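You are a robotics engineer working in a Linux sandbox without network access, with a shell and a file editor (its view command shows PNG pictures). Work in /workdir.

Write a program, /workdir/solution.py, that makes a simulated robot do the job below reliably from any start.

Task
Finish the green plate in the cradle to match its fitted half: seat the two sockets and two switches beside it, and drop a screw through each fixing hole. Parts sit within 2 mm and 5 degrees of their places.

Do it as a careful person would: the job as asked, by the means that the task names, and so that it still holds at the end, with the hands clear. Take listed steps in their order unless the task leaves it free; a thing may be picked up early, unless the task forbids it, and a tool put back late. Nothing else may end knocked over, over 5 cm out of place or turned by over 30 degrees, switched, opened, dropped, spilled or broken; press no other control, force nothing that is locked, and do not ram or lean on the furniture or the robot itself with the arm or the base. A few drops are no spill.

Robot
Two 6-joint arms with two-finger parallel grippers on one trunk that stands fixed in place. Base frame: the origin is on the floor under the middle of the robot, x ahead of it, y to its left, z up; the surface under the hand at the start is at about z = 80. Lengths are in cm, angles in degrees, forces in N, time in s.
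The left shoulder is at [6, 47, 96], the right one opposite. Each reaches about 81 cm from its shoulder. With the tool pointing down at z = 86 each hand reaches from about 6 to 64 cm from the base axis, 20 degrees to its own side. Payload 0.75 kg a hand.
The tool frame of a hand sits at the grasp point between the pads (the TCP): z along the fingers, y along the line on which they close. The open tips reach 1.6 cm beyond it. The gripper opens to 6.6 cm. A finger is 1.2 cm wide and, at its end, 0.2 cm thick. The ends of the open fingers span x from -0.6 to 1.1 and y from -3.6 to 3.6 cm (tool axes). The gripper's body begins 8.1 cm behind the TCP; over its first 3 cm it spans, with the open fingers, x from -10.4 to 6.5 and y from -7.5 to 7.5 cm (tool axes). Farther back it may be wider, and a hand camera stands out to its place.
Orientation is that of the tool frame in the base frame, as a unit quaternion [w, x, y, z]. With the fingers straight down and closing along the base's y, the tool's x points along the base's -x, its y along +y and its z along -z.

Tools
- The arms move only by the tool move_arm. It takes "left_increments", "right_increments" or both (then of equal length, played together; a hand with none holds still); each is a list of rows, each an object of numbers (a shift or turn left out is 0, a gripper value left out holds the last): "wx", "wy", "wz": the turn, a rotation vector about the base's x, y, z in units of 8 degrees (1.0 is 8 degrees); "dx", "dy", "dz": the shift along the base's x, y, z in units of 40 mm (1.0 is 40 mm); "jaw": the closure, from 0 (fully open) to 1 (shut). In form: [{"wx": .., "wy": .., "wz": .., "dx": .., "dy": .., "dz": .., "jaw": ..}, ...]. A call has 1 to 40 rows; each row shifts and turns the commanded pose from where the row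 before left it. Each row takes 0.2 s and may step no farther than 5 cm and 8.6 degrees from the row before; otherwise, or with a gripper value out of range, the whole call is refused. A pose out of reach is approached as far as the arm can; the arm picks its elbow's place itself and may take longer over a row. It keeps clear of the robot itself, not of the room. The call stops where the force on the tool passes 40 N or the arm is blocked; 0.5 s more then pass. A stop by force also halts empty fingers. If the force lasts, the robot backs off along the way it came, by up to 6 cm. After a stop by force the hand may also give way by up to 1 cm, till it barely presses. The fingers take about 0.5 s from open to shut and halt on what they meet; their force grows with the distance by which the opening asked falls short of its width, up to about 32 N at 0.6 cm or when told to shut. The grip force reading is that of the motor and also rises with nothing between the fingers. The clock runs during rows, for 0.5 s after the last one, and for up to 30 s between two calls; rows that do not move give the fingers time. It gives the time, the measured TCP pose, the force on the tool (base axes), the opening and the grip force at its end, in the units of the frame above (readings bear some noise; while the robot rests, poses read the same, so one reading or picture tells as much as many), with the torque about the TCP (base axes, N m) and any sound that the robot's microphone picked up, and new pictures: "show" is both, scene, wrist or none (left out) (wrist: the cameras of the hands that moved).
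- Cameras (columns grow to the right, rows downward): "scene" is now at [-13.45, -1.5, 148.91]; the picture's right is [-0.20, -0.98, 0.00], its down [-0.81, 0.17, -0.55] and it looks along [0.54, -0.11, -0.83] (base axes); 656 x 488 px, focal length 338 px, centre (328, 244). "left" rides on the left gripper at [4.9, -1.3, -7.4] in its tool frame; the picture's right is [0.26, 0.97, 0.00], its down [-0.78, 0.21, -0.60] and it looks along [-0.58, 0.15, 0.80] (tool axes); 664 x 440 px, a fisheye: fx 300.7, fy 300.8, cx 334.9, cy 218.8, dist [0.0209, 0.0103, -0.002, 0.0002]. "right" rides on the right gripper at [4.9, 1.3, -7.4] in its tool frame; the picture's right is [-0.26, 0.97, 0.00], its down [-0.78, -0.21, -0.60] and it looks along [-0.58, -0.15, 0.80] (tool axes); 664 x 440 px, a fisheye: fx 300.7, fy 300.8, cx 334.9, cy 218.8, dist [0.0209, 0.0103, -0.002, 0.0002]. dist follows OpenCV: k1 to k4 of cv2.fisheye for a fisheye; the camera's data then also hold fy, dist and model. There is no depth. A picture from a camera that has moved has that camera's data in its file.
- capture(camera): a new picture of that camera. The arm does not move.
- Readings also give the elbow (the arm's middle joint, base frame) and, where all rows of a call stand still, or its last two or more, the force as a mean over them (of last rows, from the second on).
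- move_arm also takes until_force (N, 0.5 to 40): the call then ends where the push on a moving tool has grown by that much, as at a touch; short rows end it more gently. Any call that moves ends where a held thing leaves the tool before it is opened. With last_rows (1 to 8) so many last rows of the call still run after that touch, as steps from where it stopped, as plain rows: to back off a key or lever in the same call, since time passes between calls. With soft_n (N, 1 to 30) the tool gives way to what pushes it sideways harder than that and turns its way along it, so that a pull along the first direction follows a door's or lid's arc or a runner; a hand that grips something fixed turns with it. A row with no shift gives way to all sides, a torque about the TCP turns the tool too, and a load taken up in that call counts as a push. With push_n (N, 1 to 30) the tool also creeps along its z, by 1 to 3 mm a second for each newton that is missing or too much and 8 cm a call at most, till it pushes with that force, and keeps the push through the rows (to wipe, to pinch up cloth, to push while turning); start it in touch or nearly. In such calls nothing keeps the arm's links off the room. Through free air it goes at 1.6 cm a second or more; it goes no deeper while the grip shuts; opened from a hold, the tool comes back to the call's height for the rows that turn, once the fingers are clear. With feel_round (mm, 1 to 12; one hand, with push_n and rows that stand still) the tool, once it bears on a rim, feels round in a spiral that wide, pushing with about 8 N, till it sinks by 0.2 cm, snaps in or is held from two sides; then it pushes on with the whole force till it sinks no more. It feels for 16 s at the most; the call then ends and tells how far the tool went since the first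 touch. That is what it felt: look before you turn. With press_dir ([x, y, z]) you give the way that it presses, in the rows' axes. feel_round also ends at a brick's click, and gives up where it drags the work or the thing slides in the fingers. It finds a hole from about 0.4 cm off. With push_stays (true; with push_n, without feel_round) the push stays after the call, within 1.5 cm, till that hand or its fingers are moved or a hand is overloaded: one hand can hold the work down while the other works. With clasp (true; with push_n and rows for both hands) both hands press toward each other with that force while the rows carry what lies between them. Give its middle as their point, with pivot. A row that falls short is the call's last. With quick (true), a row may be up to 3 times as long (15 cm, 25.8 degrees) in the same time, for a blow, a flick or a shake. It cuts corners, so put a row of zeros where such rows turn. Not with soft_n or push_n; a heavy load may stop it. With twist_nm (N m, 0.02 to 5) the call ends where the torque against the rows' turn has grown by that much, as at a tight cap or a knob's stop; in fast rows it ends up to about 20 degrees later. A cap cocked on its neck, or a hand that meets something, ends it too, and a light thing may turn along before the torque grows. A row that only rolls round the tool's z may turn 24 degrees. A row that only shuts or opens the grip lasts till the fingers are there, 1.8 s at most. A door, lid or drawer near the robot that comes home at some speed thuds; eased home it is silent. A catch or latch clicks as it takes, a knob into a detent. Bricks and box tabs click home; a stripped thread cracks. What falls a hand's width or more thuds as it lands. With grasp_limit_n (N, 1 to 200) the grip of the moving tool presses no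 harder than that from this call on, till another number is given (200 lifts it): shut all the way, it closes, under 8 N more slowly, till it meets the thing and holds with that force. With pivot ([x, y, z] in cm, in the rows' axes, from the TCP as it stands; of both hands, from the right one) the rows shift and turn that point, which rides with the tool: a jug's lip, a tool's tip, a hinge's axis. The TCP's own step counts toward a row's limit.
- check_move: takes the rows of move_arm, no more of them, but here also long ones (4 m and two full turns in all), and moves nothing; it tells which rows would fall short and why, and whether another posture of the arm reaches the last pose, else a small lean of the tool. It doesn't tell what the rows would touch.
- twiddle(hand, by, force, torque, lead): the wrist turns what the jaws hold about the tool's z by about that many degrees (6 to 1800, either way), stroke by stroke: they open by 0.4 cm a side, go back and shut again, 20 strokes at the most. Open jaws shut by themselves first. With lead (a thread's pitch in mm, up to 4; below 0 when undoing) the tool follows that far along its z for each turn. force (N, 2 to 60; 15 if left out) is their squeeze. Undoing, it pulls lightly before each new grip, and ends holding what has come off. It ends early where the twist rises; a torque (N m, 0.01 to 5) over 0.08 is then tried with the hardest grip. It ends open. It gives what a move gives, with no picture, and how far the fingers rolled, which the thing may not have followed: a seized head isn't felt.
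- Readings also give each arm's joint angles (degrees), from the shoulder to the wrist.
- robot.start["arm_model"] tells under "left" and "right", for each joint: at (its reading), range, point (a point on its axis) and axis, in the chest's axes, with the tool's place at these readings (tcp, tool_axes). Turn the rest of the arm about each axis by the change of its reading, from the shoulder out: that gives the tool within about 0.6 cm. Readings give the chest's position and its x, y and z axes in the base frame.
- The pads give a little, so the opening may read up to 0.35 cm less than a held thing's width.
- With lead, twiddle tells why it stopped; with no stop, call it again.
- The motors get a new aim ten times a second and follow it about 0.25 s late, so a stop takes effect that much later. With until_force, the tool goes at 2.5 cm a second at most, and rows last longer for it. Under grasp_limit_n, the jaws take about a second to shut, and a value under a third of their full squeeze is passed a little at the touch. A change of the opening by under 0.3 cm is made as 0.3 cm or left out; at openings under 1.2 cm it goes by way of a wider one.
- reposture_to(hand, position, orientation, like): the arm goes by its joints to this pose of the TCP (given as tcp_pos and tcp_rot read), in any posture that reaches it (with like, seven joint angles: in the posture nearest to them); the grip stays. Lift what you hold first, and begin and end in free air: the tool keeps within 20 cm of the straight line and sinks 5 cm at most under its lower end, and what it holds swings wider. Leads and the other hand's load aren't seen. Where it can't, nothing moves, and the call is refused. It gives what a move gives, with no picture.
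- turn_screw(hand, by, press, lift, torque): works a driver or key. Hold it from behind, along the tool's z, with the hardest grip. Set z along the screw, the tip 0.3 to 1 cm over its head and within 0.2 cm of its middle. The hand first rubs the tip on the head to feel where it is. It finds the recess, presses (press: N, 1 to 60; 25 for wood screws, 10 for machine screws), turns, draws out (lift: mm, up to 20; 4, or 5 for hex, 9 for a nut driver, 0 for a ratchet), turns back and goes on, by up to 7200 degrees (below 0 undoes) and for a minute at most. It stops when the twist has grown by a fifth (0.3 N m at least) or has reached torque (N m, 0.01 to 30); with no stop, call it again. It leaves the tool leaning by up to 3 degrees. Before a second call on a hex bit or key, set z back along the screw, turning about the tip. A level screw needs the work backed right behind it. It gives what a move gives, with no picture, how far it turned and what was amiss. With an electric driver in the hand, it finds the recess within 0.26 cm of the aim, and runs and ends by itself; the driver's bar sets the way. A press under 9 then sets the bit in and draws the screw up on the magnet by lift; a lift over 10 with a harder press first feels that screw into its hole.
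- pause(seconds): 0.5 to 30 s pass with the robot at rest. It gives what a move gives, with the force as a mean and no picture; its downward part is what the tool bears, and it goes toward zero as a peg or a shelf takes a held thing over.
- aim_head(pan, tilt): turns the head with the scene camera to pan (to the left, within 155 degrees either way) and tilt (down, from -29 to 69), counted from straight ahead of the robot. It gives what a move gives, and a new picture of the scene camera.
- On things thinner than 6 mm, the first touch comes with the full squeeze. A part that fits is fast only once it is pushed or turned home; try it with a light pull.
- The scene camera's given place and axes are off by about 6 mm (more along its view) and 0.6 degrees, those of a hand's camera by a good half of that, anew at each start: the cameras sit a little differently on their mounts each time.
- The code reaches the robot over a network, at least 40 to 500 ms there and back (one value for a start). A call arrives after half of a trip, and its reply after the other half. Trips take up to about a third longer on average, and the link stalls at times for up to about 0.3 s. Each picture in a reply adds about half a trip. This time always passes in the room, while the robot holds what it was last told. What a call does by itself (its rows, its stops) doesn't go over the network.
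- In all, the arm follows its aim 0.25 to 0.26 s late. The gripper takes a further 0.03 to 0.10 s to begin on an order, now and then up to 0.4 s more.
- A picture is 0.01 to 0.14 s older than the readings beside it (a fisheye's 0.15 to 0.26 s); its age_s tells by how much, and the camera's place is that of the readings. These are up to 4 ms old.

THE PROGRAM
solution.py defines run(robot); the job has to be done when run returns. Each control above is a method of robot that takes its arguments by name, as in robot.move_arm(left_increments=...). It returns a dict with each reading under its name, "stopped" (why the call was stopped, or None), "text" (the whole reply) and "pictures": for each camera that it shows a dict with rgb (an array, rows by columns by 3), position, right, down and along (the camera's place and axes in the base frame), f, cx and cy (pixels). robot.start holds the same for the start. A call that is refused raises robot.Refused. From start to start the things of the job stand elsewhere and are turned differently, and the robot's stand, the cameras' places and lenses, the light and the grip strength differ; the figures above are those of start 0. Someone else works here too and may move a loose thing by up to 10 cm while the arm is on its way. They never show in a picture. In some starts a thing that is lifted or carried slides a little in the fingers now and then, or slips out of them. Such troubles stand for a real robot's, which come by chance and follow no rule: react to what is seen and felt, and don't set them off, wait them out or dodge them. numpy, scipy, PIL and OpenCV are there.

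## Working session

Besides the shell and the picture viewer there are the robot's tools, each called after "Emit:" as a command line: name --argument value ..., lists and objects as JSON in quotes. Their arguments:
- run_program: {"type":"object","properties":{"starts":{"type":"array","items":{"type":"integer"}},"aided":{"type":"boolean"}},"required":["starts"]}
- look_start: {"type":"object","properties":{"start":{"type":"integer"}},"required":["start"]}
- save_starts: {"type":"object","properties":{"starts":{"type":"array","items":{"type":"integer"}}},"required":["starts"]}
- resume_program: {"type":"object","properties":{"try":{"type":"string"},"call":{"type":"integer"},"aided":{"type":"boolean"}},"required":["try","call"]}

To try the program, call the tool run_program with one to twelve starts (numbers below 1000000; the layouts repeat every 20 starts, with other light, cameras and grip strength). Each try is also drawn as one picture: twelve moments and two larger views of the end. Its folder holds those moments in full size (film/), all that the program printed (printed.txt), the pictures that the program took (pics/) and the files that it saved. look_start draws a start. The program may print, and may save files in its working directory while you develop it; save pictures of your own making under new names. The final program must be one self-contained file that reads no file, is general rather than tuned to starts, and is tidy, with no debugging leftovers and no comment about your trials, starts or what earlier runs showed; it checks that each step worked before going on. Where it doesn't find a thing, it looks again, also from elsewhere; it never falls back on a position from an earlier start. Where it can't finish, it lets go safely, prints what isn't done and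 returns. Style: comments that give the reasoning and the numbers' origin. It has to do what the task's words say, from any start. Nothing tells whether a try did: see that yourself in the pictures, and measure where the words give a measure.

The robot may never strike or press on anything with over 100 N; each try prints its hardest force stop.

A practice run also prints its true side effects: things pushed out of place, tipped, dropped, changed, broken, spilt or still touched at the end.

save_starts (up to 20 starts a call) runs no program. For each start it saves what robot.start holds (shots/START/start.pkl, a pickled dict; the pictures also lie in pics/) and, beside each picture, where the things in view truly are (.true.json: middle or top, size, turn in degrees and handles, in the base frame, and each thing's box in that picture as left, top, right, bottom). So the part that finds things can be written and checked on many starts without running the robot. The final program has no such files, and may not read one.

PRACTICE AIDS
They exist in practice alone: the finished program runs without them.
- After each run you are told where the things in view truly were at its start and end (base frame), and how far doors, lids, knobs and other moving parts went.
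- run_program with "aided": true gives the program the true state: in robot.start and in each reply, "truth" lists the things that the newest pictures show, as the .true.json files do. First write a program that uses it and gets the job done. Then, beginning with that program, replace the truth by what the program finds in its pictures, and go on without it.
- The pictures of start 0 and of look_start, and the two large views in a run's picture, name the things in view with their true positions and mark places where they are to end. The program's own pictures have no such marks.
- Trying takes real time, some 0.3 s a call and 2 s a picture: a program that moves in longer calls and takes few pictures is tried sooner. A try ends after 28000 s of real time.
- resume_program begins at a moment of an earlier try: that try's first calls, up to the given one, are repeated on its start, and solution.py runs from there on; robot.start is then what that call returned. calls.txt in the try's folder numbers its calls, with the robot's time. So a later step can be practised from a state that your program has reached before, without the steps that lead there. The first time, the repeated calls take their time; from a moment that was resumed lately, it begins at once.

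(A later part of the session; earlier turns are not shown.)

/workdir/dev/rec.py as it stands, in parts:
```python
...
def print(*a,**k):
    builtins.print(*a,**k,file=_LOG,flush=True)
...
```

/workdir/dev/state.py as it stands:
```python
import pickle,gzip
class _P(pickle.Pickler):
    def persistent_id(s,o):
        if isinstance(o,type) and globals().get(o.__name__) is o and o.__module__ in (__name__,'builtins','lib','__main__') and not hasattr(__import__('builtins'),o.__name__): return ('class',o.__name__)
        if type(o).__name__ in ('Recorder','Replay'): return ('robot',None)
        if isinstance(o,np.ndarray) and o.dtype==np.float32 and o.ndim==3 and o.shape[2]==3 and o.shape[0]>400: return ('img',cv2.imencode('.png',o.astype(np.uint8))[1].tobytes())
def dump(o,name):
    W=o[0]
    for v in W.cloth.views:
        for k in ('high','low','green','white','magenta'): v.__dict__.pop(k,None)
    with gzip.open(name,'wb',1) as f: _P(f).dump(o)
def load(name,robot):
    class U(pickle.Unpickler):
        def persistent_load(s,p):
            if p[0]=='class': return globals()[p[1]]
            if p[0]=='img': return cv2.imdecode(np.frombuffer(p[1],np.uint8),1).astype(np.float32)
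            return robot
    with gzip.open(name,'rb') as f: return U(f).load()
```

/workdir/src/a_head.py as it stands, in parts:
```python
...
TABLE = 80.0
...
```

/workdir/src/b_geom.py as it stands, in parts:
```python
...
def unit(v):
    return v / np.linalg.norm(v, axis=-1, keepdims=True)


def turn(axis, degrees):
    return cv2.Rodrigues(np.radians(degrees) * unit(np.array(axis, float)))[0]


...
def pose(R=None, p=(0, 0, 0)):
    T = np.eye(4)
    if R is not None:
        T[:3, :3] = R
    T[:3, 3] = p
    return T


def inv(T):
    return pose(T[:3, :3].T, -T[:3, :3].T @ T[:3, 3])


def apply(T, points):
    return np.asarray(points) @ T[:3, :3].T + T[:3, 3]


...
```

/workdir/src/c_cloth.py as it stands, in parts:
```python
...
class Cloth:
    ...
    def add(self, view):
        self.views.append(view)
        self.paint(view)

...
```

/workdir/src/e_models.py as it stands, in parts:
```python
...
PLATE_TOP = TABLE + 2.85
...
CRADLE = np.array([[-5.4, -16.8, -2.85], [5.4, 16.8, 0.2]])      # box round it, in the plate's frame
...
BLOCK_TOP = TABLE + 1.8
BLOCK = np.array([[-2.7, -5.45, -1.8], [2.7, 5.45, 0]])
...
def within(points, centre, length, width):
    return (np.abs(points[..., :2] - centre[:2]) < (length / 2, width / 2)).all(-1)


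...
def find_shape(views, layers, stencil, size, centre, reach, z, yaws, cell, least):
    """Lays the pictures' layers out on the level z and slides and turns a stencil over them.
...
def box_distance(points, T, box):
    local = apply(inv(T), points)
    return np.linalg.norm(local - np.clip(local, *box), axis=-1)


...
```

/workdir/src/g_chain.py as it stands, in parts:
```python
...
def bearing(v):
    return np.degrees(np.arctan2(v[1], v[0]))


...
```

View /workdir/m.png

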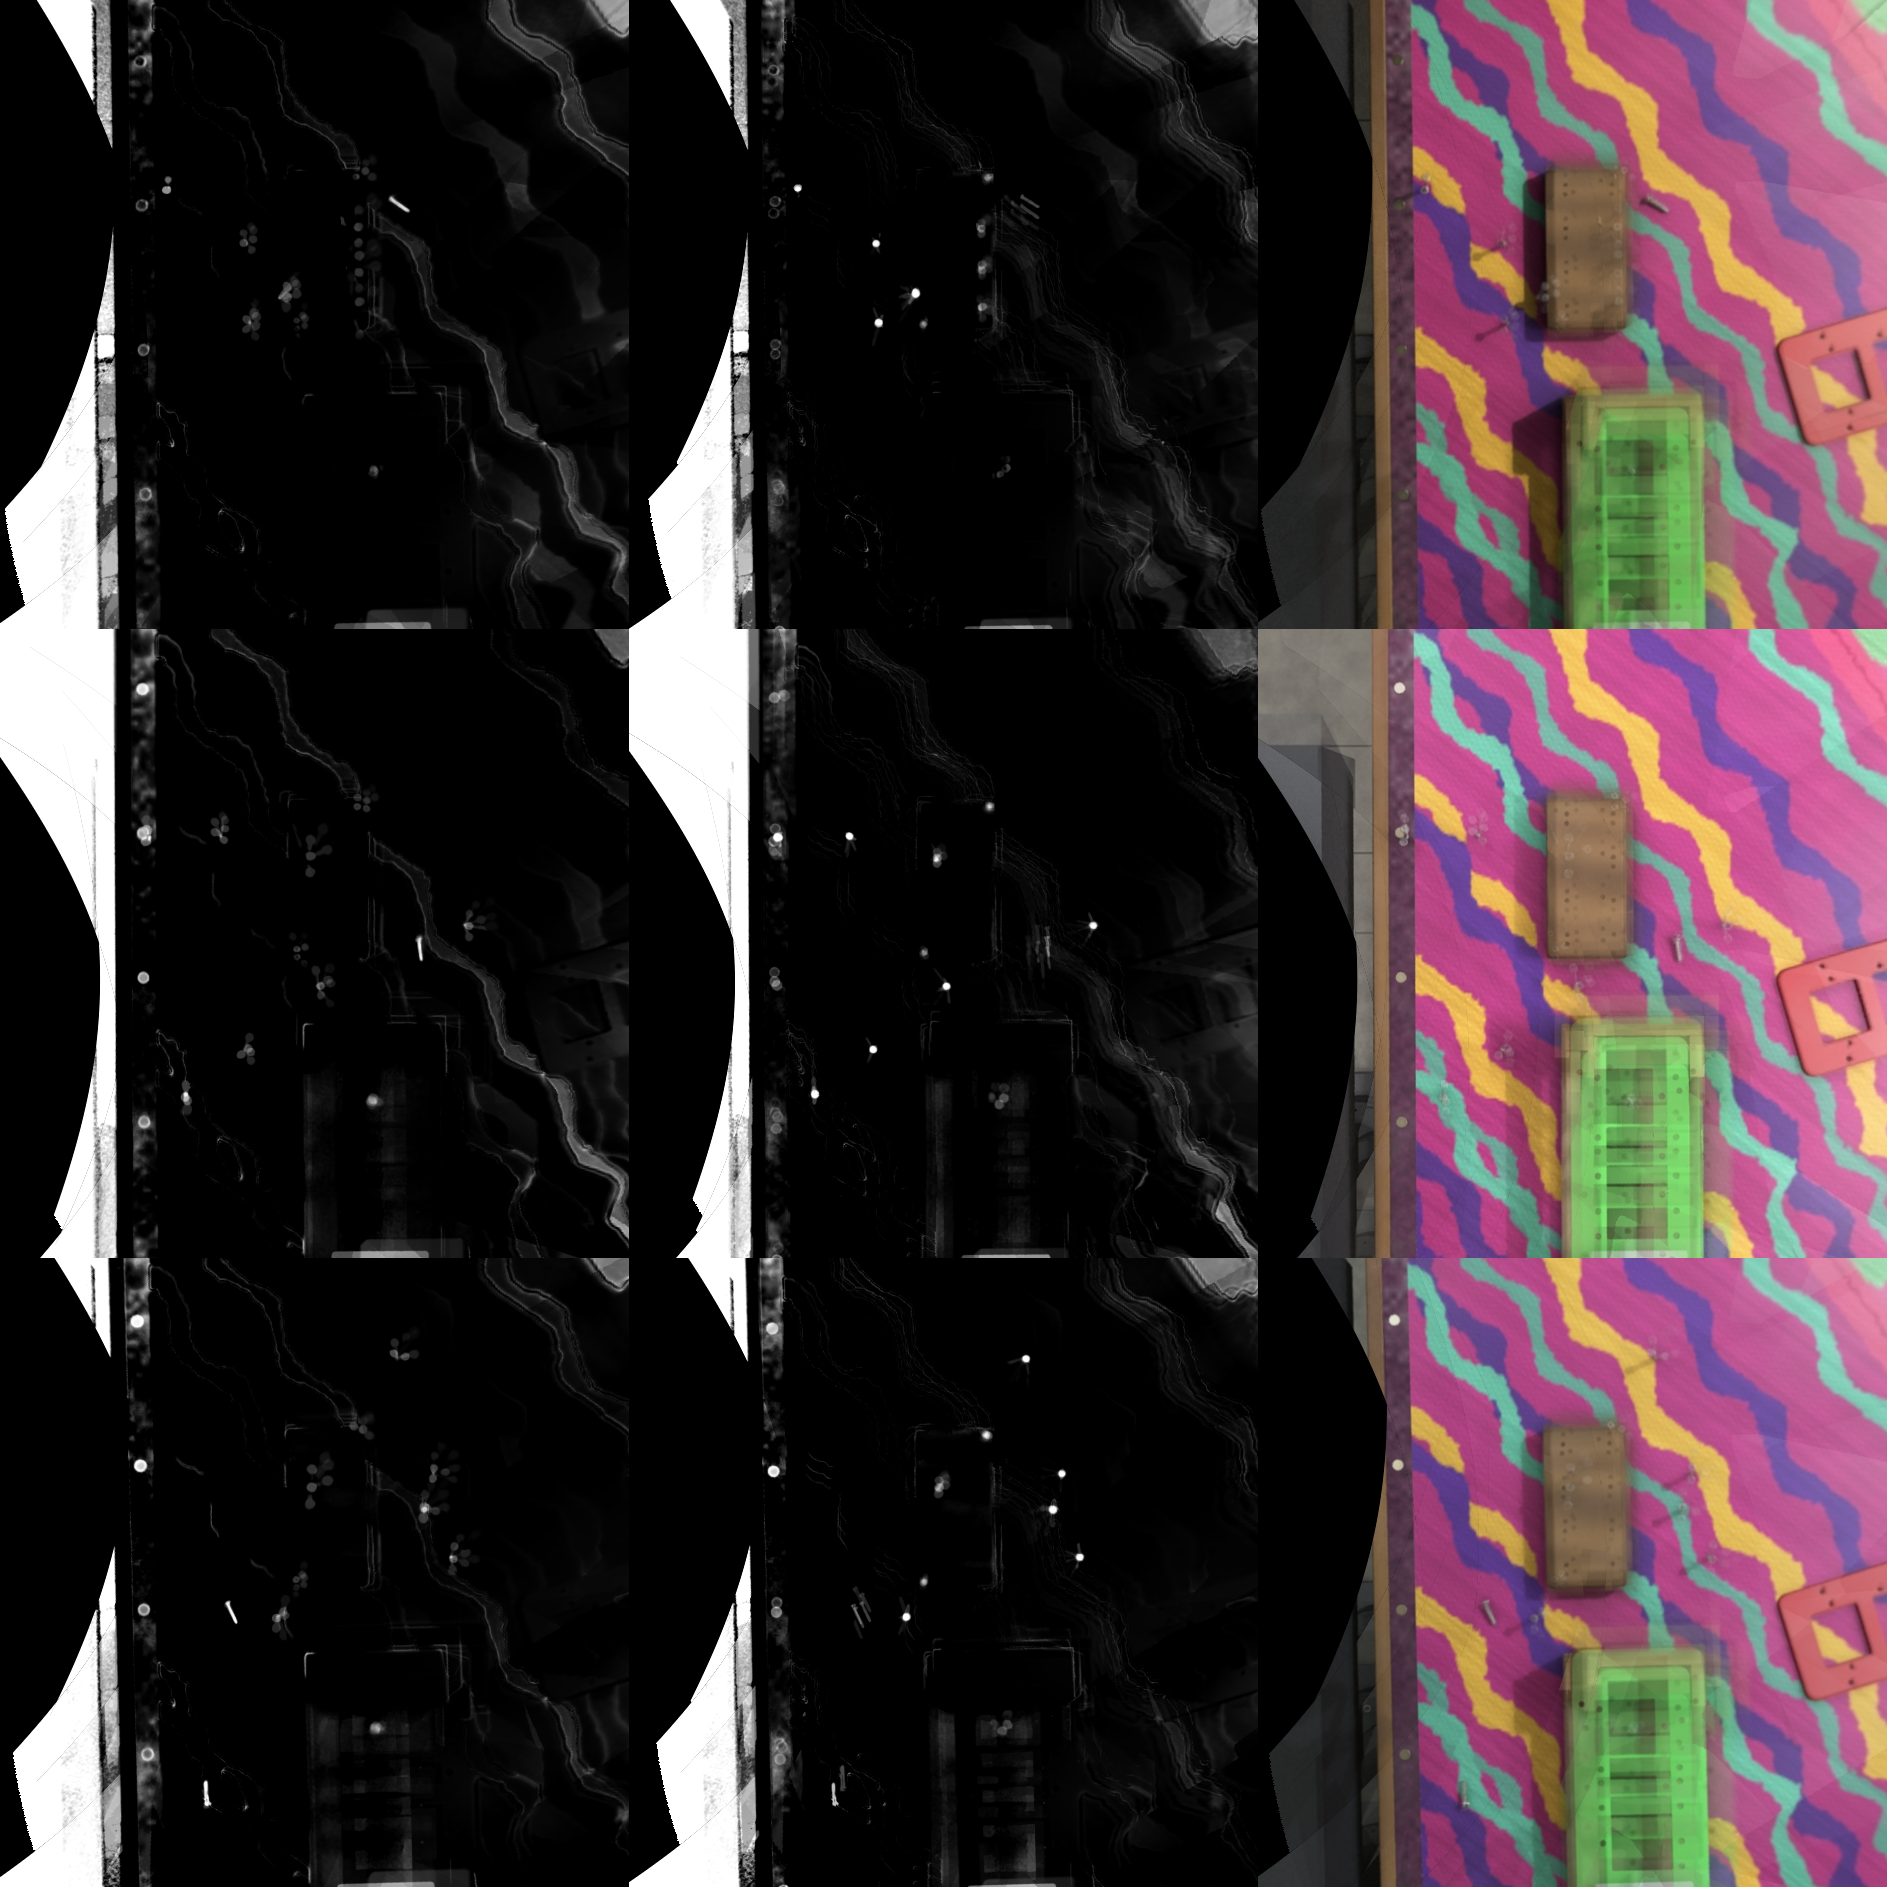

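```bash
cd /workdir && cat > src/p_spot_screws.py <<'E'


# ---------------------------------------------------------------- seeing screws

HEAD_RADIUS, SHANK_RADIUS = 0.28, 0.135
SHANK = 1.7                      # from the middle of the head to the tip


class Screw:
    """A screw: the middle of its head, and the direction from there to its tip."""
    box = np.array([[-0.1, -0.2, -0.2], [SHANK, 0.2, 0.2]])

    def __init__(self, head, axis, score):
        self.head, self.axis, self.score = head, axis, score
        self.lying = axis[2] > -0.5
        across = unit(np.cross(Z, axis)) if self.lying else Y
        self.T = pose(np.column_stack([axis, across, np.cross(axis, across)]), head)
        self.misses = 0


def balanced(inside, around):
    """A stencil that counts for a shape and as much against the band round it."""
    band = around & ~inside
    return [inside - band * inside.sum() / band.sum()]


def find_heads(views, centre, reach, cell, least):
    """Steel discs of a head's size on the centre's level, as standing screws."""
    def stencil(points):
        radius = np.linalg.norm(points, axis=-1)
        return balanced(radius < HEAD_RADIUS, radius < 1.6 * HEAD_RADIUS)
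    found = find_shape(views, lambda view: [view.steel], stencil, 0.48, centre, reach, centre[2], [0], cell, least)
    return [Screw(T[:3, 3], -Z, score) for score, T in found]


def find_lying(views, centre, reach, floor, yaws, cell, least):
    """Steel shapes of a screw that lies on this floor. It rests on head and tip, 5 degrees aslant."""
    def stencil(points):
        return balanced(*(within(points, 0 * X, 1.8 + rim, 0.25 + rim) | within(points, -0.8 * X, 0.2 + rim, 0.52 + rim)
                          for rim in (0, 0.36)))
    found = find_shape(views, lambda view: [view.steel], stencil, 1.2, centre, reach, floor + 0.22, yaws, cell, least)
    return [Screw(apply(T, (-0.8, 0, 0.06)), T[:3, :3] @ turn(Y, 5) @ X, score) for score, T in found]


def focused(views, screw):
    """The screw where the pictures agree best: a lying one by its turn, a standing one by its height."""
    if screw.lying:
        yaws = bearing(screw.axis) + np.r_[-12:13:3, 168:193:3]
        return (find_lying(views, screw.head + 0.8 * screw.axis, 0.4, screw.head[2] - HEAD_RADIUS, yaws, 0.03, 0) or [screw])[0]
    best = (find_heads(views, screw.head, 0.3, 0.03, 0) or [screw])[0]
    for step in (0.9, 0.9, 0.4, 0.2, 0.1, 0.05):
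        near = [found for way in (Z, -Z) for found in find_heads(views, best.head + step * way, 0.1 + step, 0.03, 0.2)]
        best = max([best] + near, key=lambda found: found.score)
    return best


def spot_screws(views, plate, block, centre, reach):
    """The loose screws in these pictures. Tacks and the screws that hold block and cradle
    down look the same from above, but do not stand proud."""
    def floor_under(point):
        on_block = block is not None and within(apply(inv(block), point), 0 * Z, *(2 * BLOCK[1, :2] - 0.2))
        return BLOCK_TOP if on_block else TABLE
    found = []
    for height in (1.65, 2.45, 3.4):          # on the cloth, in one of the block's holes, on the block
        found += find_heads(views, np.r_[centre[:2], TABLE + height], reach, 0.08, 0.33)
    for floor in (TABLE, BLOCK_TOP):
        found += [screw for screw in find_lying(views, centre, reach, floor, range(0, 360, 10), 0.08, 0.25)
                  if floor_under(screw.head) == floor]
    found = [focused(views, screw) for screw in found if box_distance(screw.head, plate, CRADLE + [0 * Z, 5 * Z]) > 0]
    screws = []
    for screw in sorted(found, key=lambda screw: -screw.score):
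        proud = screw.lying or screw.head[2] > floor_under(screw.head) + 0.4
        if proud and all(box_distance(screw.head, other.T, other.box) > 0.3 for other in screws):
            screws.append(screw)
    return screws
E
cat > t.py <<'E'
exec(open('lib.py').read())
exec(open('dev/state.py').read())
for s in sys.argv[1:]:
    W,S,pl=load(f'st/s{s}.pkl',None)
    M=W.plate@inv(pose(turn(Z,pl['yaw']+90),[*pl['centre'][:2],PLATE_TOP]))
    t0=time.time();F=spot_screws(W.cloth.views,W.plate,W.block,apply(W.plate,(-3,-21,0)),24)
    C=np.array([apply(M,t['centre']) for t in S]);o=f'{s} {time.time()-t0:.1f}s\n';hit=set()
    for f in F:
        c=f.head+.8*f.axis;k=np.argmin(np.linalg.norm(C-c,axis=1));d=c-C[k]
        if np.linalg.norm(d)<.6: hit.add(k);o+=f"  {f.score:.2f} {'L%.0f/%.0f'%(bearing(f.axis),S[k]['yaw']) if f.lying else 'S'} {d.round(2)}"
        else: o+=f"\n   FALSE {f.score:.2f} {f.lying} {apply(inv(W.plate),f.head).round(1)}"
    print(o,'missed',[S[k] for k in range(len(S)) if k not in hit])
E
(python3 t.py 20 21 22 23 24 &  python3 t.py 26 28 34 38; wait)
```

```text
26 7.2s
  0.81 S [ 0.05  0.   -0.1 ]  0.76 S [ 0.07 -0.07 -0.1 ]  0.76 S [ 0.01 -0.04 -0.05]  0.74 S [ 0.02 -0.   -0.1 ]  0.73 S [ 0.05  0.01 -0.05]  0.69 S [ 0.03 -0.02 -0.1 ]  0.57 L83/-169 [-0.03 -0.07  0.01]  0.53 S [ 0.03 -0.09 -0.  ]
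   FALSE 0.43 True [-19.8 -11.   -2.6]
   FALSE 0.42 True [-19.9 -10.6  -2.6]
   FALSE 0.40 False [-15.4 -28.8   0.6]
   FALSE 0.39 True [-21.7  -4.6  -2.6]
   FALSE 0.39 True [-20.1 -25.3  -2.6]
   FALSE 0.39 True [-18.9 -20.5  -2.6]
   FALSE 0.38 True [-18.9 -17.4  -2.6]
   FALSE 0.38 True [-18.9 -21.6  -2.6]
   FALSE 0.38 True [-21.9 -29.   -2.6]
   FALSE 0.37 True [-25.2   2.2  -2.6]
   FALSE 0.37 True [-22.5 -30.   -2.6]
   FALSE 0.37 True [-26.2 -35.8  -2.6]
   FALSE 0.37 True [-20.5 -26.1  -2.6]
   FALSE 0.37 True [-24.7   1.7  -2.6]
   FALSE 0.37 True [-19.  -16.3  -2.6]
   FALSE 0.37 True [-23.2  -0.   -2.6]
   FALSE 0.37 True [-23.7 -32.1  -2.6]
   FALSE 0.37 True [-20.5  -8.5  -2.6]
   FALSE 0.37 True [-22.7  -0.5  -2.6]
   FALSE 0.37 True [-19.1 -15.2  -2.6]
   FALSE 0.37 True [-21.4  -5.3  -2.6]
   FALSE 0.37 False [-20.4  -2.9   0.1]
   FALSE 0.37 True [-22.2  -1.1  -2.6]
   FALSE 0.36 True [-25.5 -34.7  -2.6]
   FALSE 0.36 False [-15.3 -29.9   0.5]
   FALSE 0.36 True [-18.1 -15.7  -2.6]
   FALSE 0.35 True [-18.1 -14.9  -2.6]
   FALSE 0.35 True [-18.9 -22.5  -2.6]
   FALSE 0.35 True [-21.8  -1.7  -2.6]
   FALSE 0.35 True [-19.2 -14.2  -2.6]
   FALSE 0.35 False [-19.9  -6.6   2. ]
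   FALSE 0.35 True [-18.1 -20.2  -2.6]
   FALSE 0.35 True [-18.1 -12.8  -2.6]
   FALSE 0.35 False [-20.9  -5.   -0.1]
   FALSE 0.35 True [-18.1 -12.4  -2.6]
   FALSE 0.35 False [-20.6  -5.6   0.6]
   FALSE 0.35 True [-18.1 -28.1  -2.6]
   FALSE 0.35 True [-18.1 -19.1  -2.6]
   FALSE 0.35 True [-18.1 -22.3  -2.6]
   FALSE 0.35 True [-18.1 -25.9  -2.6]
   FALSE 0.35 True [-18.1 -24.7  -2.6]
   FALSE 0.35 False [-24.    2.4   1.6]
   FALSE 0.34 True [-18.1 -30.9  -2.6]
   FALSE 0.34 True [-18.1 -33.5  -2.6]
   FALSE 0.33 True [-18.1  -9.4  -2.6]
   FALSE 0.33 True [-18.1 -11.6  -2.6]
   FALSE 0.32 True [-18.1  -0.3  -2.6]
   FALSE 0.32 True [-18.1 -36.2  -2.6]
   FALSE 0.29 True [-18.1  -4.7  -2.6]
   FALSE 0.29 True [-18.1 -36.9  -2.6]
   FALSE 0.27 True [-13.  -10.8  -2.6] missed []
28 8.7s
  0.78 S [-0.01 -0.03 -0.05]  0.76 S [ 0.   -0.06 -0.05]  0.74 S [-0.01 -0.06 -0.05]  0.71 S [ 0.01 -0.01 -0.1 ]  0.70 S [-0.06 -0.04 -0.1 ]  0.67 S [-0.02 -0.08 -0.05]
   FALSE 0.65 False [-14.9 -27.7   3.1]
   FALSE 0.63 False [-14.6 -37.3   3.1]
   FALSE 0.61 True [-18.2 -20.6  -2.6]
   FALSE 0.57 True [-18.2 -40.3  -2.6]  0.57 L173/-96 [ 0.02 -0.03  0.01]
   FALSE 0.55 False [-11.7 -35.7   0.4]
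   FALSE 0.50 False [-16.7 -21.    2.3]
   FALSE 0.50 False [-16.6 -21.1   2.8]
   FALSE 0.49 True [-18.4 -20.   -2.6]
   FALSE 0.47 False [-16.7 -38.4   1.6]
   FALSE 0.46 False [-17.2 -39.    0.1]
   FALSE 0.45 True [-18.2 -17.3  -2.6]  0.45 L20/-90 [0.01 0.01 0.01]
   FALSE 0.42 True [-18.2 -15.1  -2.6]
   FALSE 0.41 True [-22.3  -0.4  -2.6]
   FALSE 0.40 True [-21.7  -9.3  -2.6]
   FALSE 0.39 True [-18.1 -11.9  -2.6]
   FALSE 0.39 True [-23.4  -4.5  -2.6]
   FALSE 0.37 False [-20.5  -1.5  -0.3]
   FALSE 0.37 True [-20.  -44.9  -2.6]
   FALSE 0.36 True [-19.5 -17.   -2.6]
   FALSE 0.35 True [-18.1 -10.2  -2.6]
   FALSE 0.34 False [-17.8 -16.3  -1.2]
   FALSE 0.34 True [-18.1  -8.1  -2.6]
   FALSE 0.34 True [-18.1  -5.1  -2.6]
   FALSE 0.34 False [-17.4 -12.8  -0.2]
   FALSE 0.33 True [-18.1 -42.9  -2.6]
   FALSE 0.33 False [-22.8   1.7   0.8]
   FALSE 0.33 False [-19.  -14.7   2.9]
   FALSE 0.33 True [-19.8 -16.1  -2.6]
   FALSE 0.33 True [-18.1  -3.3  -2.6]
   FALSE 0.31 True [-11.6 -37.1  -2.6]
   FALSE 0.30 True [-18.1   2.4  -2.6]
   FALSE 0.30 True [-18.1   0.3  -2.6]
   FALSE 0.27 True [-15.2 -40.   -2.6] missed []
34 8.4s
  0.75 S [-0.01 -0.03 -0.05]  0.73 S [-0.03 -0.04 -0.05]  0.70 S [ 0.01 -0.06 -0.05]  0.68 L-173/78 [-0.06 -0.01  0.01]  0.64 S [ 0.01 -0.03 -0.05]  0.63 L-110/156 [-0.01 -0.03  0.01]  0.62 S [-0.04  0.01 -0.05]
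   FALSE 0.61 True [-18.2 -42.   -2.6]  0.60 S [ 0.02 -0.02 -0.1 ]
   FALSE 0.58 True [-18.3 -25.2  -2.6]
   FALSE 0.57 False [-14.8  -1.3   2.9]
   FALSE 0.52 True [-18.3 -42.4  -2.6]
   FALSE 0.47 False [-16.8 -40.5   1.5]
   FALSE 0.47 False [-16.7 -40.3   2. ]
   FALSE 0.46 False [-18.  -25.4  -2. ]
   FALSE 0.46 False [-17.9 -25.4  -1.4]
   FALSE 0.44 False [-22.2 -15.4  -0.4]
   FALSE 0.39 True [-21.4 -18.   -2.6]
   FALSE 0.39 True [-19.9 -21.1  -2.6]
   FALSE 0.39 True [-24.2 -13.2  -2.6]
   FALSE 0.36 True [-18.9 -44.   -2.6]
   FALSE 0.36 True [-25.2 -12.   -2.6]
   FALSE 0.36 False [-17.1  -1.1   1.1]
   FALSE 0.36 True [-26.8 -10.1  -2.6]
   FALSE 0.36 True [-18.1 -22.9  -2.6]
   FALSE 0.35 False [-24.8   0.2   1. ]
   FALSE 0.35 False [-26.4  -9.1   0.5]
   FALSE 0.34 True [-18.2   1.1  -2.6]
   FALSE 0.34 True [-18.1   3.1  -2.6]
   FALSE 0.33 False [-26.1   0.7  -0.5]
   FALSE 0.33 True [-18.2 -20.6  -2.6]
   FALSE 0.33 True [-18.1 -43.6  -2.6]
   FALSE 0.32 True [-18.1  -5.5  -2.6]
   FALSE 0.32 True [-18.2 -15.4  -2.6]
   FALSE 0.30 True [-18.2 -14.8  -2.6] missed []
38 10.9s
  0.76 S [ 0.05 -0.06 -0.1 ]  0.75 S [ 0.05 -0.03 -0.05]  0.75 S [-0.03 -0.06 -0.  ]  0.73 S [-0.02 -0.05 -0.05]  0.72 S [-0.03 -0.01 -0.05]
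   FALSE 0.72 False [-14.9 -28.3   3. ]  0.69 L-94/176 [-0.03  0.05  0.01]  0.68 S [-0.03 -0.03 -0.05]  0.64 L64/-29 [-0.04  0.    0.01]
   FALSE 0.60 True [-18.2 -22.3  -2.6]
   FALSE 0.59 False [-15.2   1.9   2.8]
   FALSE 0.55 False [-14.4 -37.9   3.1]
   FALSE 0.49 True [-18.1 -38.   -2.6]
   FALSE 0.47 False [-17.1 -22.7   1. ]
   FALSE 0.46 False [-17.    3.1   1.9]
   FALSE 0.46 False [-16.2 -37.4   2.3]
   FALSE 0.46 False [-17.  -37.8   0.2]
   FALSE 0.46 False [-16.8 -37.7   0.7]
   FALSE 0.46 True [-20.  -17.9  -2.6]
   FALSE 0.46 False [-12.2  -6.1   1.4]
   FALSE 0.45 False [-17.3   0.6   1.9]
   FALSE 0.45 False [-17.    0.1   2.7]
   FALSE 0.44 False [-17.8   1.3   0.5]
   FALSE 0.43 True [-19.9 -41.7  -2.6]
   FALSE 0.43 False [-17.5 -20.2   3. ]
   FALSE 0.42 False [-19.  -19.1  -1.2]
   FALSE 0.40 True [-18.1   1.1  -2.6]
   FALSE 0.39 True [-24.2 -11.   -2.6]
   FALSE 0.39 True [-27.   -0.7  -2.6]
   FALSE 0.39 False [-12.   -6.1  -0.6]
   FALSE 0.39 True [-25.   -8.2  -2.6]
   FALSE 0.39 True [-20.9 -15.7  -2.6]
   FALSE 0.38 True [-24.   -3.3  -2.6]
   FALSE 0.38 True [-24.6  -5.9  -2.6]
   FALSE 0.37 True [-26.5  -1.   -2.6]
   FALSE 0.37 True [-23.4 -11.8  -2.6]
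   FALSE 0.37 True [-21.  -43.6  -2.6]
   FALSE 0.37 True [-23.1 -12.2  -2.6]
   FALSE 0.37 True [-18.5 -21.8  -2.6]
   FALSE 0.36 True [-22.8 -46.5  -2.6]
   FALSE 0.36 False [-20.6 -14.7   0.7]
   FALSE 0.36 True [-22.  -13.5  -2.6]
   FALSE 0.35 False [-22.9 -11.2   0.5]
   FALSE 0.35 False [-24.1  -1.4   2. ]
   FALSE 0.35 False [-24.2 -10.4  -1.3]
   FALSE 0.35 False [-24.8 -10.   -2.1]
   FALSE 0.35 False [-24.7  -1.2   1.4]
   FALSE 0.34 False [-25.8  -0.7   0.2]
   FALSE 0.34 False [-16.9 -39.    2.8]
   FALSE 0.34 True [-18.2 -19.6  -2.6]
   FALSE 0.34 True [-18.1 -39.4  -2.6]
   FALSE 0.33 True [-18.1 -41.6  -2.6]
   FALSE 0.33 True [-18.1 -44.5  -2.6]
   FALSE 0.26 True [-19.5 -12.6  -2.6]
   FALSE 0.26 True [-15.2 -43.5  -2.6] missed []
20 10.7s
  0.76 S [ 0.02 -0.02 -0.1 ]  0.76 S [ 0.01 -0.04 -0.05]  0.75 S [ 0.02 -0.05 -0.05]  0.74 S [ 0.01 -0.07 -0.1 ]  0.71 S [-0.03 -0.04 -0.05]  0.70 S [ 0.01 -0.04 -0.05]  0.68 S [ 0.    0.01 -0.15]  0.67 S [-0.02  0.03 -0.05]
   FALSE 0.62 False [-15.3 -38.1   3.1]
   FALSE 0.53 True [-19.8 -42.8  -2.6]
   FALSE 0.50 False [-14.9  -2.3   0. ]
   FALSE 0.49 False [-17.  -30.4   2.6]
   FALSE 0.48 False [-17.1 -31.1   2.3]
   FALSE 0.48 False [-17.  -33.5   2.4]
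   FALSE 0.48 False [-15.5 -38.6   1.3]
   FALSE 0.46 False [-17.7   1.6   0.7]
   FALSE 0.43 True [-19.8 -26.5  -2.6]
   FALSE 0.42 False [-19.5 -42.3  -2. ]
   FALSE 0.42 False [-18.   -4.4  -1.5]
   FALSE 0.39 True [-18.4 -32.2  -2.6]
   FALSE 0.38 True [-18.4 -31.1  -2.6]
   FALSE 0.38 True [-21.  -24.1  -2.6]
   FALSE 0.37 True [-21.4 -23.5  -2.6]
   FALSE 0.37 True [-18.5 -34.8  -2.6]
   FALSE 0.37 True [-18.1   3.1  -2.6]
   FALSE 0.37 True [-18.8 -37.4  -2.6]
   FALSE 0.37 True [-18.7 -28.8  -2.6]
   FALSE 0.37 False [-17.6  -6.1   1. ]
   FALSE 0.37 True [-23.6 -20.2  -2.6]
   FALSE 0.37 True [-22.2 -22.2  -2.6]
   FALSE 0.37 True [-25.8 -17.3  -2.6]
   FALSE 0.37 True [-25.3 -17.9  -2.6]
   FALSE 0.37 True [-19.1 -39.5  -2.6]
   FALSE 0.36 True [-20.1 -43.9  -2.6]
   FALSE 0.36 True [-18.5 -29.3  -2.6]
   FALSE 0.35 False [-18.9 -25.8   1. ]
   FALSE 0.35 False [-18.7 -25.7   1.7]
   FALSE 0.34 True [-18.2 -37.3  -2.6]
   FALSE 0.34 True [-18.2 -19.   -2.6]
   FALSE 0.34 True [-19.2 -40.4  -2.6]
   FALSE 0.34 True [-18.1 -36.2  -2.6]
   FALSE 0.34 True [-18.2 -26.6  -2.6]
   FALSE 0.33 False [-19.1   2.4   0.3]
   FALSE 0.32 True [-18.2 -14.7  -2.6]
   FALSE 0.32 True [-18.1 -40.5  -2.6]
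   FALSE 0.32 True [-18.2 -39.5  -2.6]
   FALSE 0.31 True [-18.2  -5.5  -2.6]
   FALSE 0.31 True [-18.1 -26.2  -2.6]
   FALSE 0.31 True [-18.1 -43.5  -2.6]
   FALSE 0.30 True [-18.1 -22.6  -2.6]
   FALSE 0.30 True [-18.2  -5.9  -2.6] missed []
21 8.8s
  0.76 S [ 0.06  0.03 -0.1 ]  0.75 S [ 0.02 -0.01 -0.05]  0.74 S [ 0.04 -0.04 -0.1 ]  0.73 S [-0.01  0.03 -0.2 ]  0.71 S [ 0.3  -0.12 -0.  ]  0.70 S [ 0.04 -0.04 -0.05]  0.68 S [ 0.04 -0.04 -0.1 ]  0.54 L34/105 [0.06 0.01 0.01]
   FALSE 0.53 True [-18.3 -25.3  -2.6]
   FALSE 0.52 True [-18.3 -24.9  -2.6]
   FALSE 0.49 True [-19.8 -19.2  -2.6]
   FALSE 0.48 True [-20.  -38.8  -2.6]
   FALSE 0.47 False [-14.  -31.1  -0.1]
   FALSE 0.46 False [-16.6  -0.1   3. ]
   FALSE 0.44 False [-19.2 -37.8  -1.8]
   FALSE 0.43 False [-17.1   0.6   1.2]
   FALSE 0.43 False [-18.1 -24.9  -2. ]
   FALSE 0.42 False [-18.  -20.3   2.4]
   FALSE 0.42 False [-18.6 -20.    0.5]
   FALSE 0.42 False [-17.4 -24.4   0.9]
   FALSE 0.40 False [-17.8 -34.9  -1.2]
   FALSE 0.40 True [-18.3 -35.4  -2.6]
   FALSE 0.39 True [-24.7  -9.7  -2.6]
   FALSE 0.38 True [-22.  -13.8  -2.6]
   FALSE 0.38 True [-21.7 -14.6  -2.6]
   FALSE 0.38 True [-18.1   2.1  -2.6]
   FALSE 0.38 True [-20.9 -40.5  -2.6]
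   FALSE 0.37 True [-21.2 -41.1  -2.6]
   FALSE 0.37 True [-25.3  -6.3  -2.6]
   FALSE 0.37 True [-26.8  -0.1  -2.6]
   FALSE 0.37 True [-21.6 -41.9  -2.6]
   FALSE 0.37 True [-26.   -0.7  -2.6]
   FALSE 0.37 True [-20.9 -16.5  -2.6]
   FALSE 0.37 True [-23.9 -10.5  -2.6]
   FALSE 0.37 True [-22.1 -42.8  -2.6]
   FALSE 0.37 True [-24.4  -2.2  -2.6]
   FALSE 0.37 True [-22.8 -44.   -2.6]
   FALSE 0.37 True [-23.  -44.3  -2.6]
   FALSE 0.36 True [-23.5 -11.   -2.6]
   FALSE 0.36 False [-21.7 -13.    0.3]
   FALSE 0.36 False [-22.2 -10.8   2.2]
   FALSE 0.36 True [-22.9 -11.7  -2.6]
   FALSE 0.35 False [-22.9 -10.3   1.2]
   FALSE 0.35 False [-25.4  -0.1   0.5]
   FALSE 0.35 True [-18.2 -19.3  -2.6]
   FALSE 0.35 False [-24.6  -9.2  -1.2]
   FALSE 0.35 False [-26.1   0.1  -0.3]
   FALSE 0.34 True [-19.1 -21.8  -2.6]
   FALSE 0.34 True [-18.5 -23.9  -2.6]
   FALSE 0.33 False [-23.1 -45.4  -0. ]
   FALSE 0.31 True [-18.2 -22.9  -2.6]
   FALSE 0.28 True [-19.6 -13.3  -2.6]
   FALSE 0.28 True [-19.4 -40.1  -2.6] missed []
22 11.3s
  0.79 S [-0.01 -0.   -0.1 ]  0.76 S [ 0.02 -0.04 -0.05]  0.74 S [ 0.04 -0.02 -0.1 ]  0.73 S [ 0.02 -0.04 -0.05]  0.72 S [ 0.02 -0.05 -0.05]  0.70 S [ 0.05  0.01 -0.05]
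   FALSE 0.69 False [-15.  -27.7   2.8]
   FALSE 0.68 True [-18.1 -18.5  -2.6]
   FALSE 0.68 True [-18.1 -29.8  -2.6]
   FALSE 0.68 False [-14.5 -37.3   3.1]
   FALSE 0.67 True [-18.1 -18.   -2.6]  0.59 L-7/-101 [ 0.01 -0.05  0.01]
   FALSE 0.57 True [-18.2 -30.5  -2.6]
   FALSE 0.53 False [-16.6 -18.3   3.1]  0.51 L-153/118 [-0.01 -0.06  0.01]
   FALSE 0.50 False [-17.9 -18.1  -2. ]
   FALSE 0.46 False [-17.9 -29.9  -1.7]
   FALSE 0.46 False [-16.5 -28.9   3. ]
   FALSE 0.45 False [-15.9 -29.2  -1.5]
   FALSE 0.44 True [-19.5 -13.8  -2.6]
   FALSE 0.41 True [-19.4 -35.3  -2.6]
   FALSE 0.40 False [-17.9 -33.9   1.9]
   FALSE 0.40 False [-18.1 -13.8   1.6]
   FALSE 0.39 True [-23.   -7.9  -2.6]
   FALSE 0.39 True [-23.4  -5.2  -2.6]
   FALSE 0.39 True [-26.2   2.5  -2.6]
   FALSE 0.39 True [-21.4 -10.3  -2.6]
   FALSE 0.38 True [-26.5 -43.5  -2.6]
   FALSE 0.38 True [-18.2 -17.2  -2.6]
   FALSE 0.37 True [-25.4 -42.5  -2.6]
   FALSE 0.37 True [-24.7 -41.7  -2.6]
   FALSE 0.37 True [-21.6 -10.   -2.6]
   FALSE 0.37 True [-23.1  -4.5  -2.6]
   FALSE 0.37 True [-18.6 -32.4  -2.6]
   FALSE 0.37 True [-23.6   0.5  -2.6]
   FALSE 0.37 True [-24.  -41.   -2.6]
   FALSE 0.37 True [-22.2  -2.2  -2.6]
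   FALSE 0.37 True [-22.1 -38.8  -2.6]
   FALSE 0.37 True [-24.4   1.2  -2.6]
   FALSE 0.37 True [-21.6 -38.2  -2.6]
   FALSE 0.36 True [-23.6 -40.5  -2.6]
   FALSE 0.36 False [-21.9  -8.1   0.2]
   FALSE 0.36 False [-17.7  -4.6  -1.2]
   FALSE 0.35 False [-22.8  -7.5  -1.2]
   FALSE 0.35 False [-23.8   1.8   1.5]
   FALSE 0.33 True [-18.1 -33.6  -2.6]
   FALSE 0.32 False [-24.6 -42.5   0.6]
   FALSE 0.32 True [-18.1 -33.   -2.6]
   FALSE 0.32 True [-18.1 -36.6  -2.6]
   FALSE 0.31 True [-21.8  -1.1  -2.6]
   FALSE 0.31 True [-18.1 -39.4  -2.6]
   FALSE 0.29 True [-19.5 -11.3  -2.6]
   FALSE 0.28 True [-18.1  -3.9  -2.6]
   FALSE 0.26 True [-18.1   0.3  -2.6] missed []
23 4.2s
  0.72 S [ 0.03 -0.02 -0.05]  0.71 S [-0.03 -0.04 -0.05]  0.71 S [ 0.04 -0.08 -0.1 ]  0.71 S [ 0.01 -0.04 -0.1 ]  0.66 S [ 0.01 -0.02 -0.05]  0.60 S [-0.03 -0.02 -0.  ]  0.53 S [-0.01 -0.03 -0.05]  0.52 S [ 0.01  0.02 -0.05]
   FALSE 0.43 True [-20.3 -13.7  -2.6]
   FALSE 0.41 True [-20.3 -11.2  -2.6]
   FALSE 0.39 True [-20.8  -6.6  -2.6]
   FALSE 0.37 False [-19.5 -13.1  -0.2]
   FALSE 0.35 True [-19.  -11.5  -2.6]
   FALSE 0.35 True [-18.2  -9.7  -2.6]
   FALSE 0.33 True [-21.8  -0.4  -2.6]
   FALSE 0.30 True [-18.2  -3.5  -2.6]
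   FALSE 0.28 True [-26.2 -34.3  -2.6]
   FALSE 0.27 True [-20.7 -18.7  -2.6]
   FALSE 0.26 True [-21.9 -24.6  -2.6]
   FALSE 0.25 True [-21.6 -23.3  -2.6] missed []
24 10.2s
  0.78 S [ 0.01 -0.02 -0.05]
   FALSE 0.74 True [-18.1 -20.4  -2.6]  0.73 L-173/-79 [-0.01  0.01  0.01]  0.73 S [ 0.06 -0.02 -0.05]  0.70 L-23/66 [-0.04 -0.04  0.01]  0.70 S [-0.03 -0.05 -0.05]  0.70 S [ 0.04 -0.   -0.1 ]
   FALSE 0.69 True [-18.1 -20.9  -2.6]
   FALSE 0.63 True [-18.1 -21.6  -2.6]
   FALSE 0.63 False [-15.  -37.7   3.1]
   FALSE 0.60 True [-18.2 -16.8  -2.6]  0.57 S [ 0.   -0.02 -0.05]  0.50 S [ 0.05 -0.02 -0.1 ]
   FALSE 0.49 True [-19.7 -29.9  -2.6]
   FALSE 0.49 True [-18.2 -22.5  -2.6]
   FALSE 0.49 True [-18.4 -16.1  -2.6]
   FALSE 0.47 False [-17.4 -23.1   0.8]
   FALSE 0.46 True [-20.  -11.5  -2.6]
   FALSE 0.44 False [-17.8 -22.2  -1.3]
   FALSE 0.43 False [-18.  -21.3  -2. ]
   FALSE 0.43 False [-19.  -12.6  -0.9]
   FALSE 0.43 False [-18.9 -12.7  -0.4]
   FALSE 0.41 False [-16.3   1.5   3.1]
   FALSE 0.40 True [-22.6  -3.5  -2.6]
   FALSE 0.40 False [-18.5 -28.8   0.8]
   FALSE 0.39 True [-18.6 -15.6  -2.6]
   FALSE 0.39 True [-25.5   1.7  -2.6]
   FALSE 0.38 True [-26.7   4.3  -2.6]
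   FALSE 0.38 True [-20.5 -10.3  -2.6]
   FALSE 0.37 True [-21.7  -7.8  -2.6]
   FALSE 0.37 True [-22.6  -5.9  -2.6]
   FALSE 0.37 True [-22.3 -36.5  -2.6]
   FALSE 0.37 True [-23.7   0.2  -2.6]
   FALSE 0.37 True [-24.7 -39.3  -2.6]
   FALSE 0.37 True [-21.5 -34.5  -2.6]
   FALSE 0.37 True [-20.1 -30.7  -2.6]
   FALSE 0.37 True [-25.5 -40.1  -2.6]
   FALSE 0.37 True [-25.9 -40.4  -2.6]
   FALSE 0.37 True [-27.8 -42.   -2.6]
   FALSE 0.36 True [-18.4 -23.4  -2.6]
   FALSE 0.36 False [-17.8 -14.8   1. ]
   FALSE 0.35 False [-20.9  -7.5   1. ]
   FALSE 0.35 False [-22.4   0.5   2.5]
   FALSE 0.35 False [-21.5  -6.7  -0. ]
   FALSE 0.35 True [-22.9 -37.8  -2.6]
   FALSE 0.35 True [-18.8 -25.5  -2.6]
   FALSE 0.35 True [-22.2  -1.4  -2.6]
   FALSE 0.34 False [-22.2  -5.8  -1.3]
   FALSE 0.34 False [-23.7   1.2   0.9]
   FALSE 0.34 False [-17.4 -16.4   0.8]
   FALSE 0.33 True [-19.1 -27.6  -2.6]
   FALSE 0.33 True [-18.2 -10.7  -2.6]
   FALSE 0.32 False [-21.9  -3.4  -1.7]
   FALSE 0.32 True [-18.1 -26.   -2.6]
   FALSE 0.31 True [-18.1 -29.2  -2.6]
   FALSE 0.31 True [-18.1 -31.2  -2.6]
   FALSE 0.31 True [-18.1 -34.1  -2.6]
   FALSE 0.31 True [-18.1 -27.2  -2.6]
   FALSE 0.30 True [-18.9 -11.4  -2.6]
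   FALSE 0.30 True [-18.1 -36.1  -2.6]
   FALSE 0.30 True [-18.1 -38.1  -2.6]
   FALSE 0.30 True [-18.1  -6.   -2.6]
   FALSE 0.29 True [-18.1 -40.6  -2.6]
   FALSE 0.28 True [-18.1  -1.3  -2.6] missed []
```

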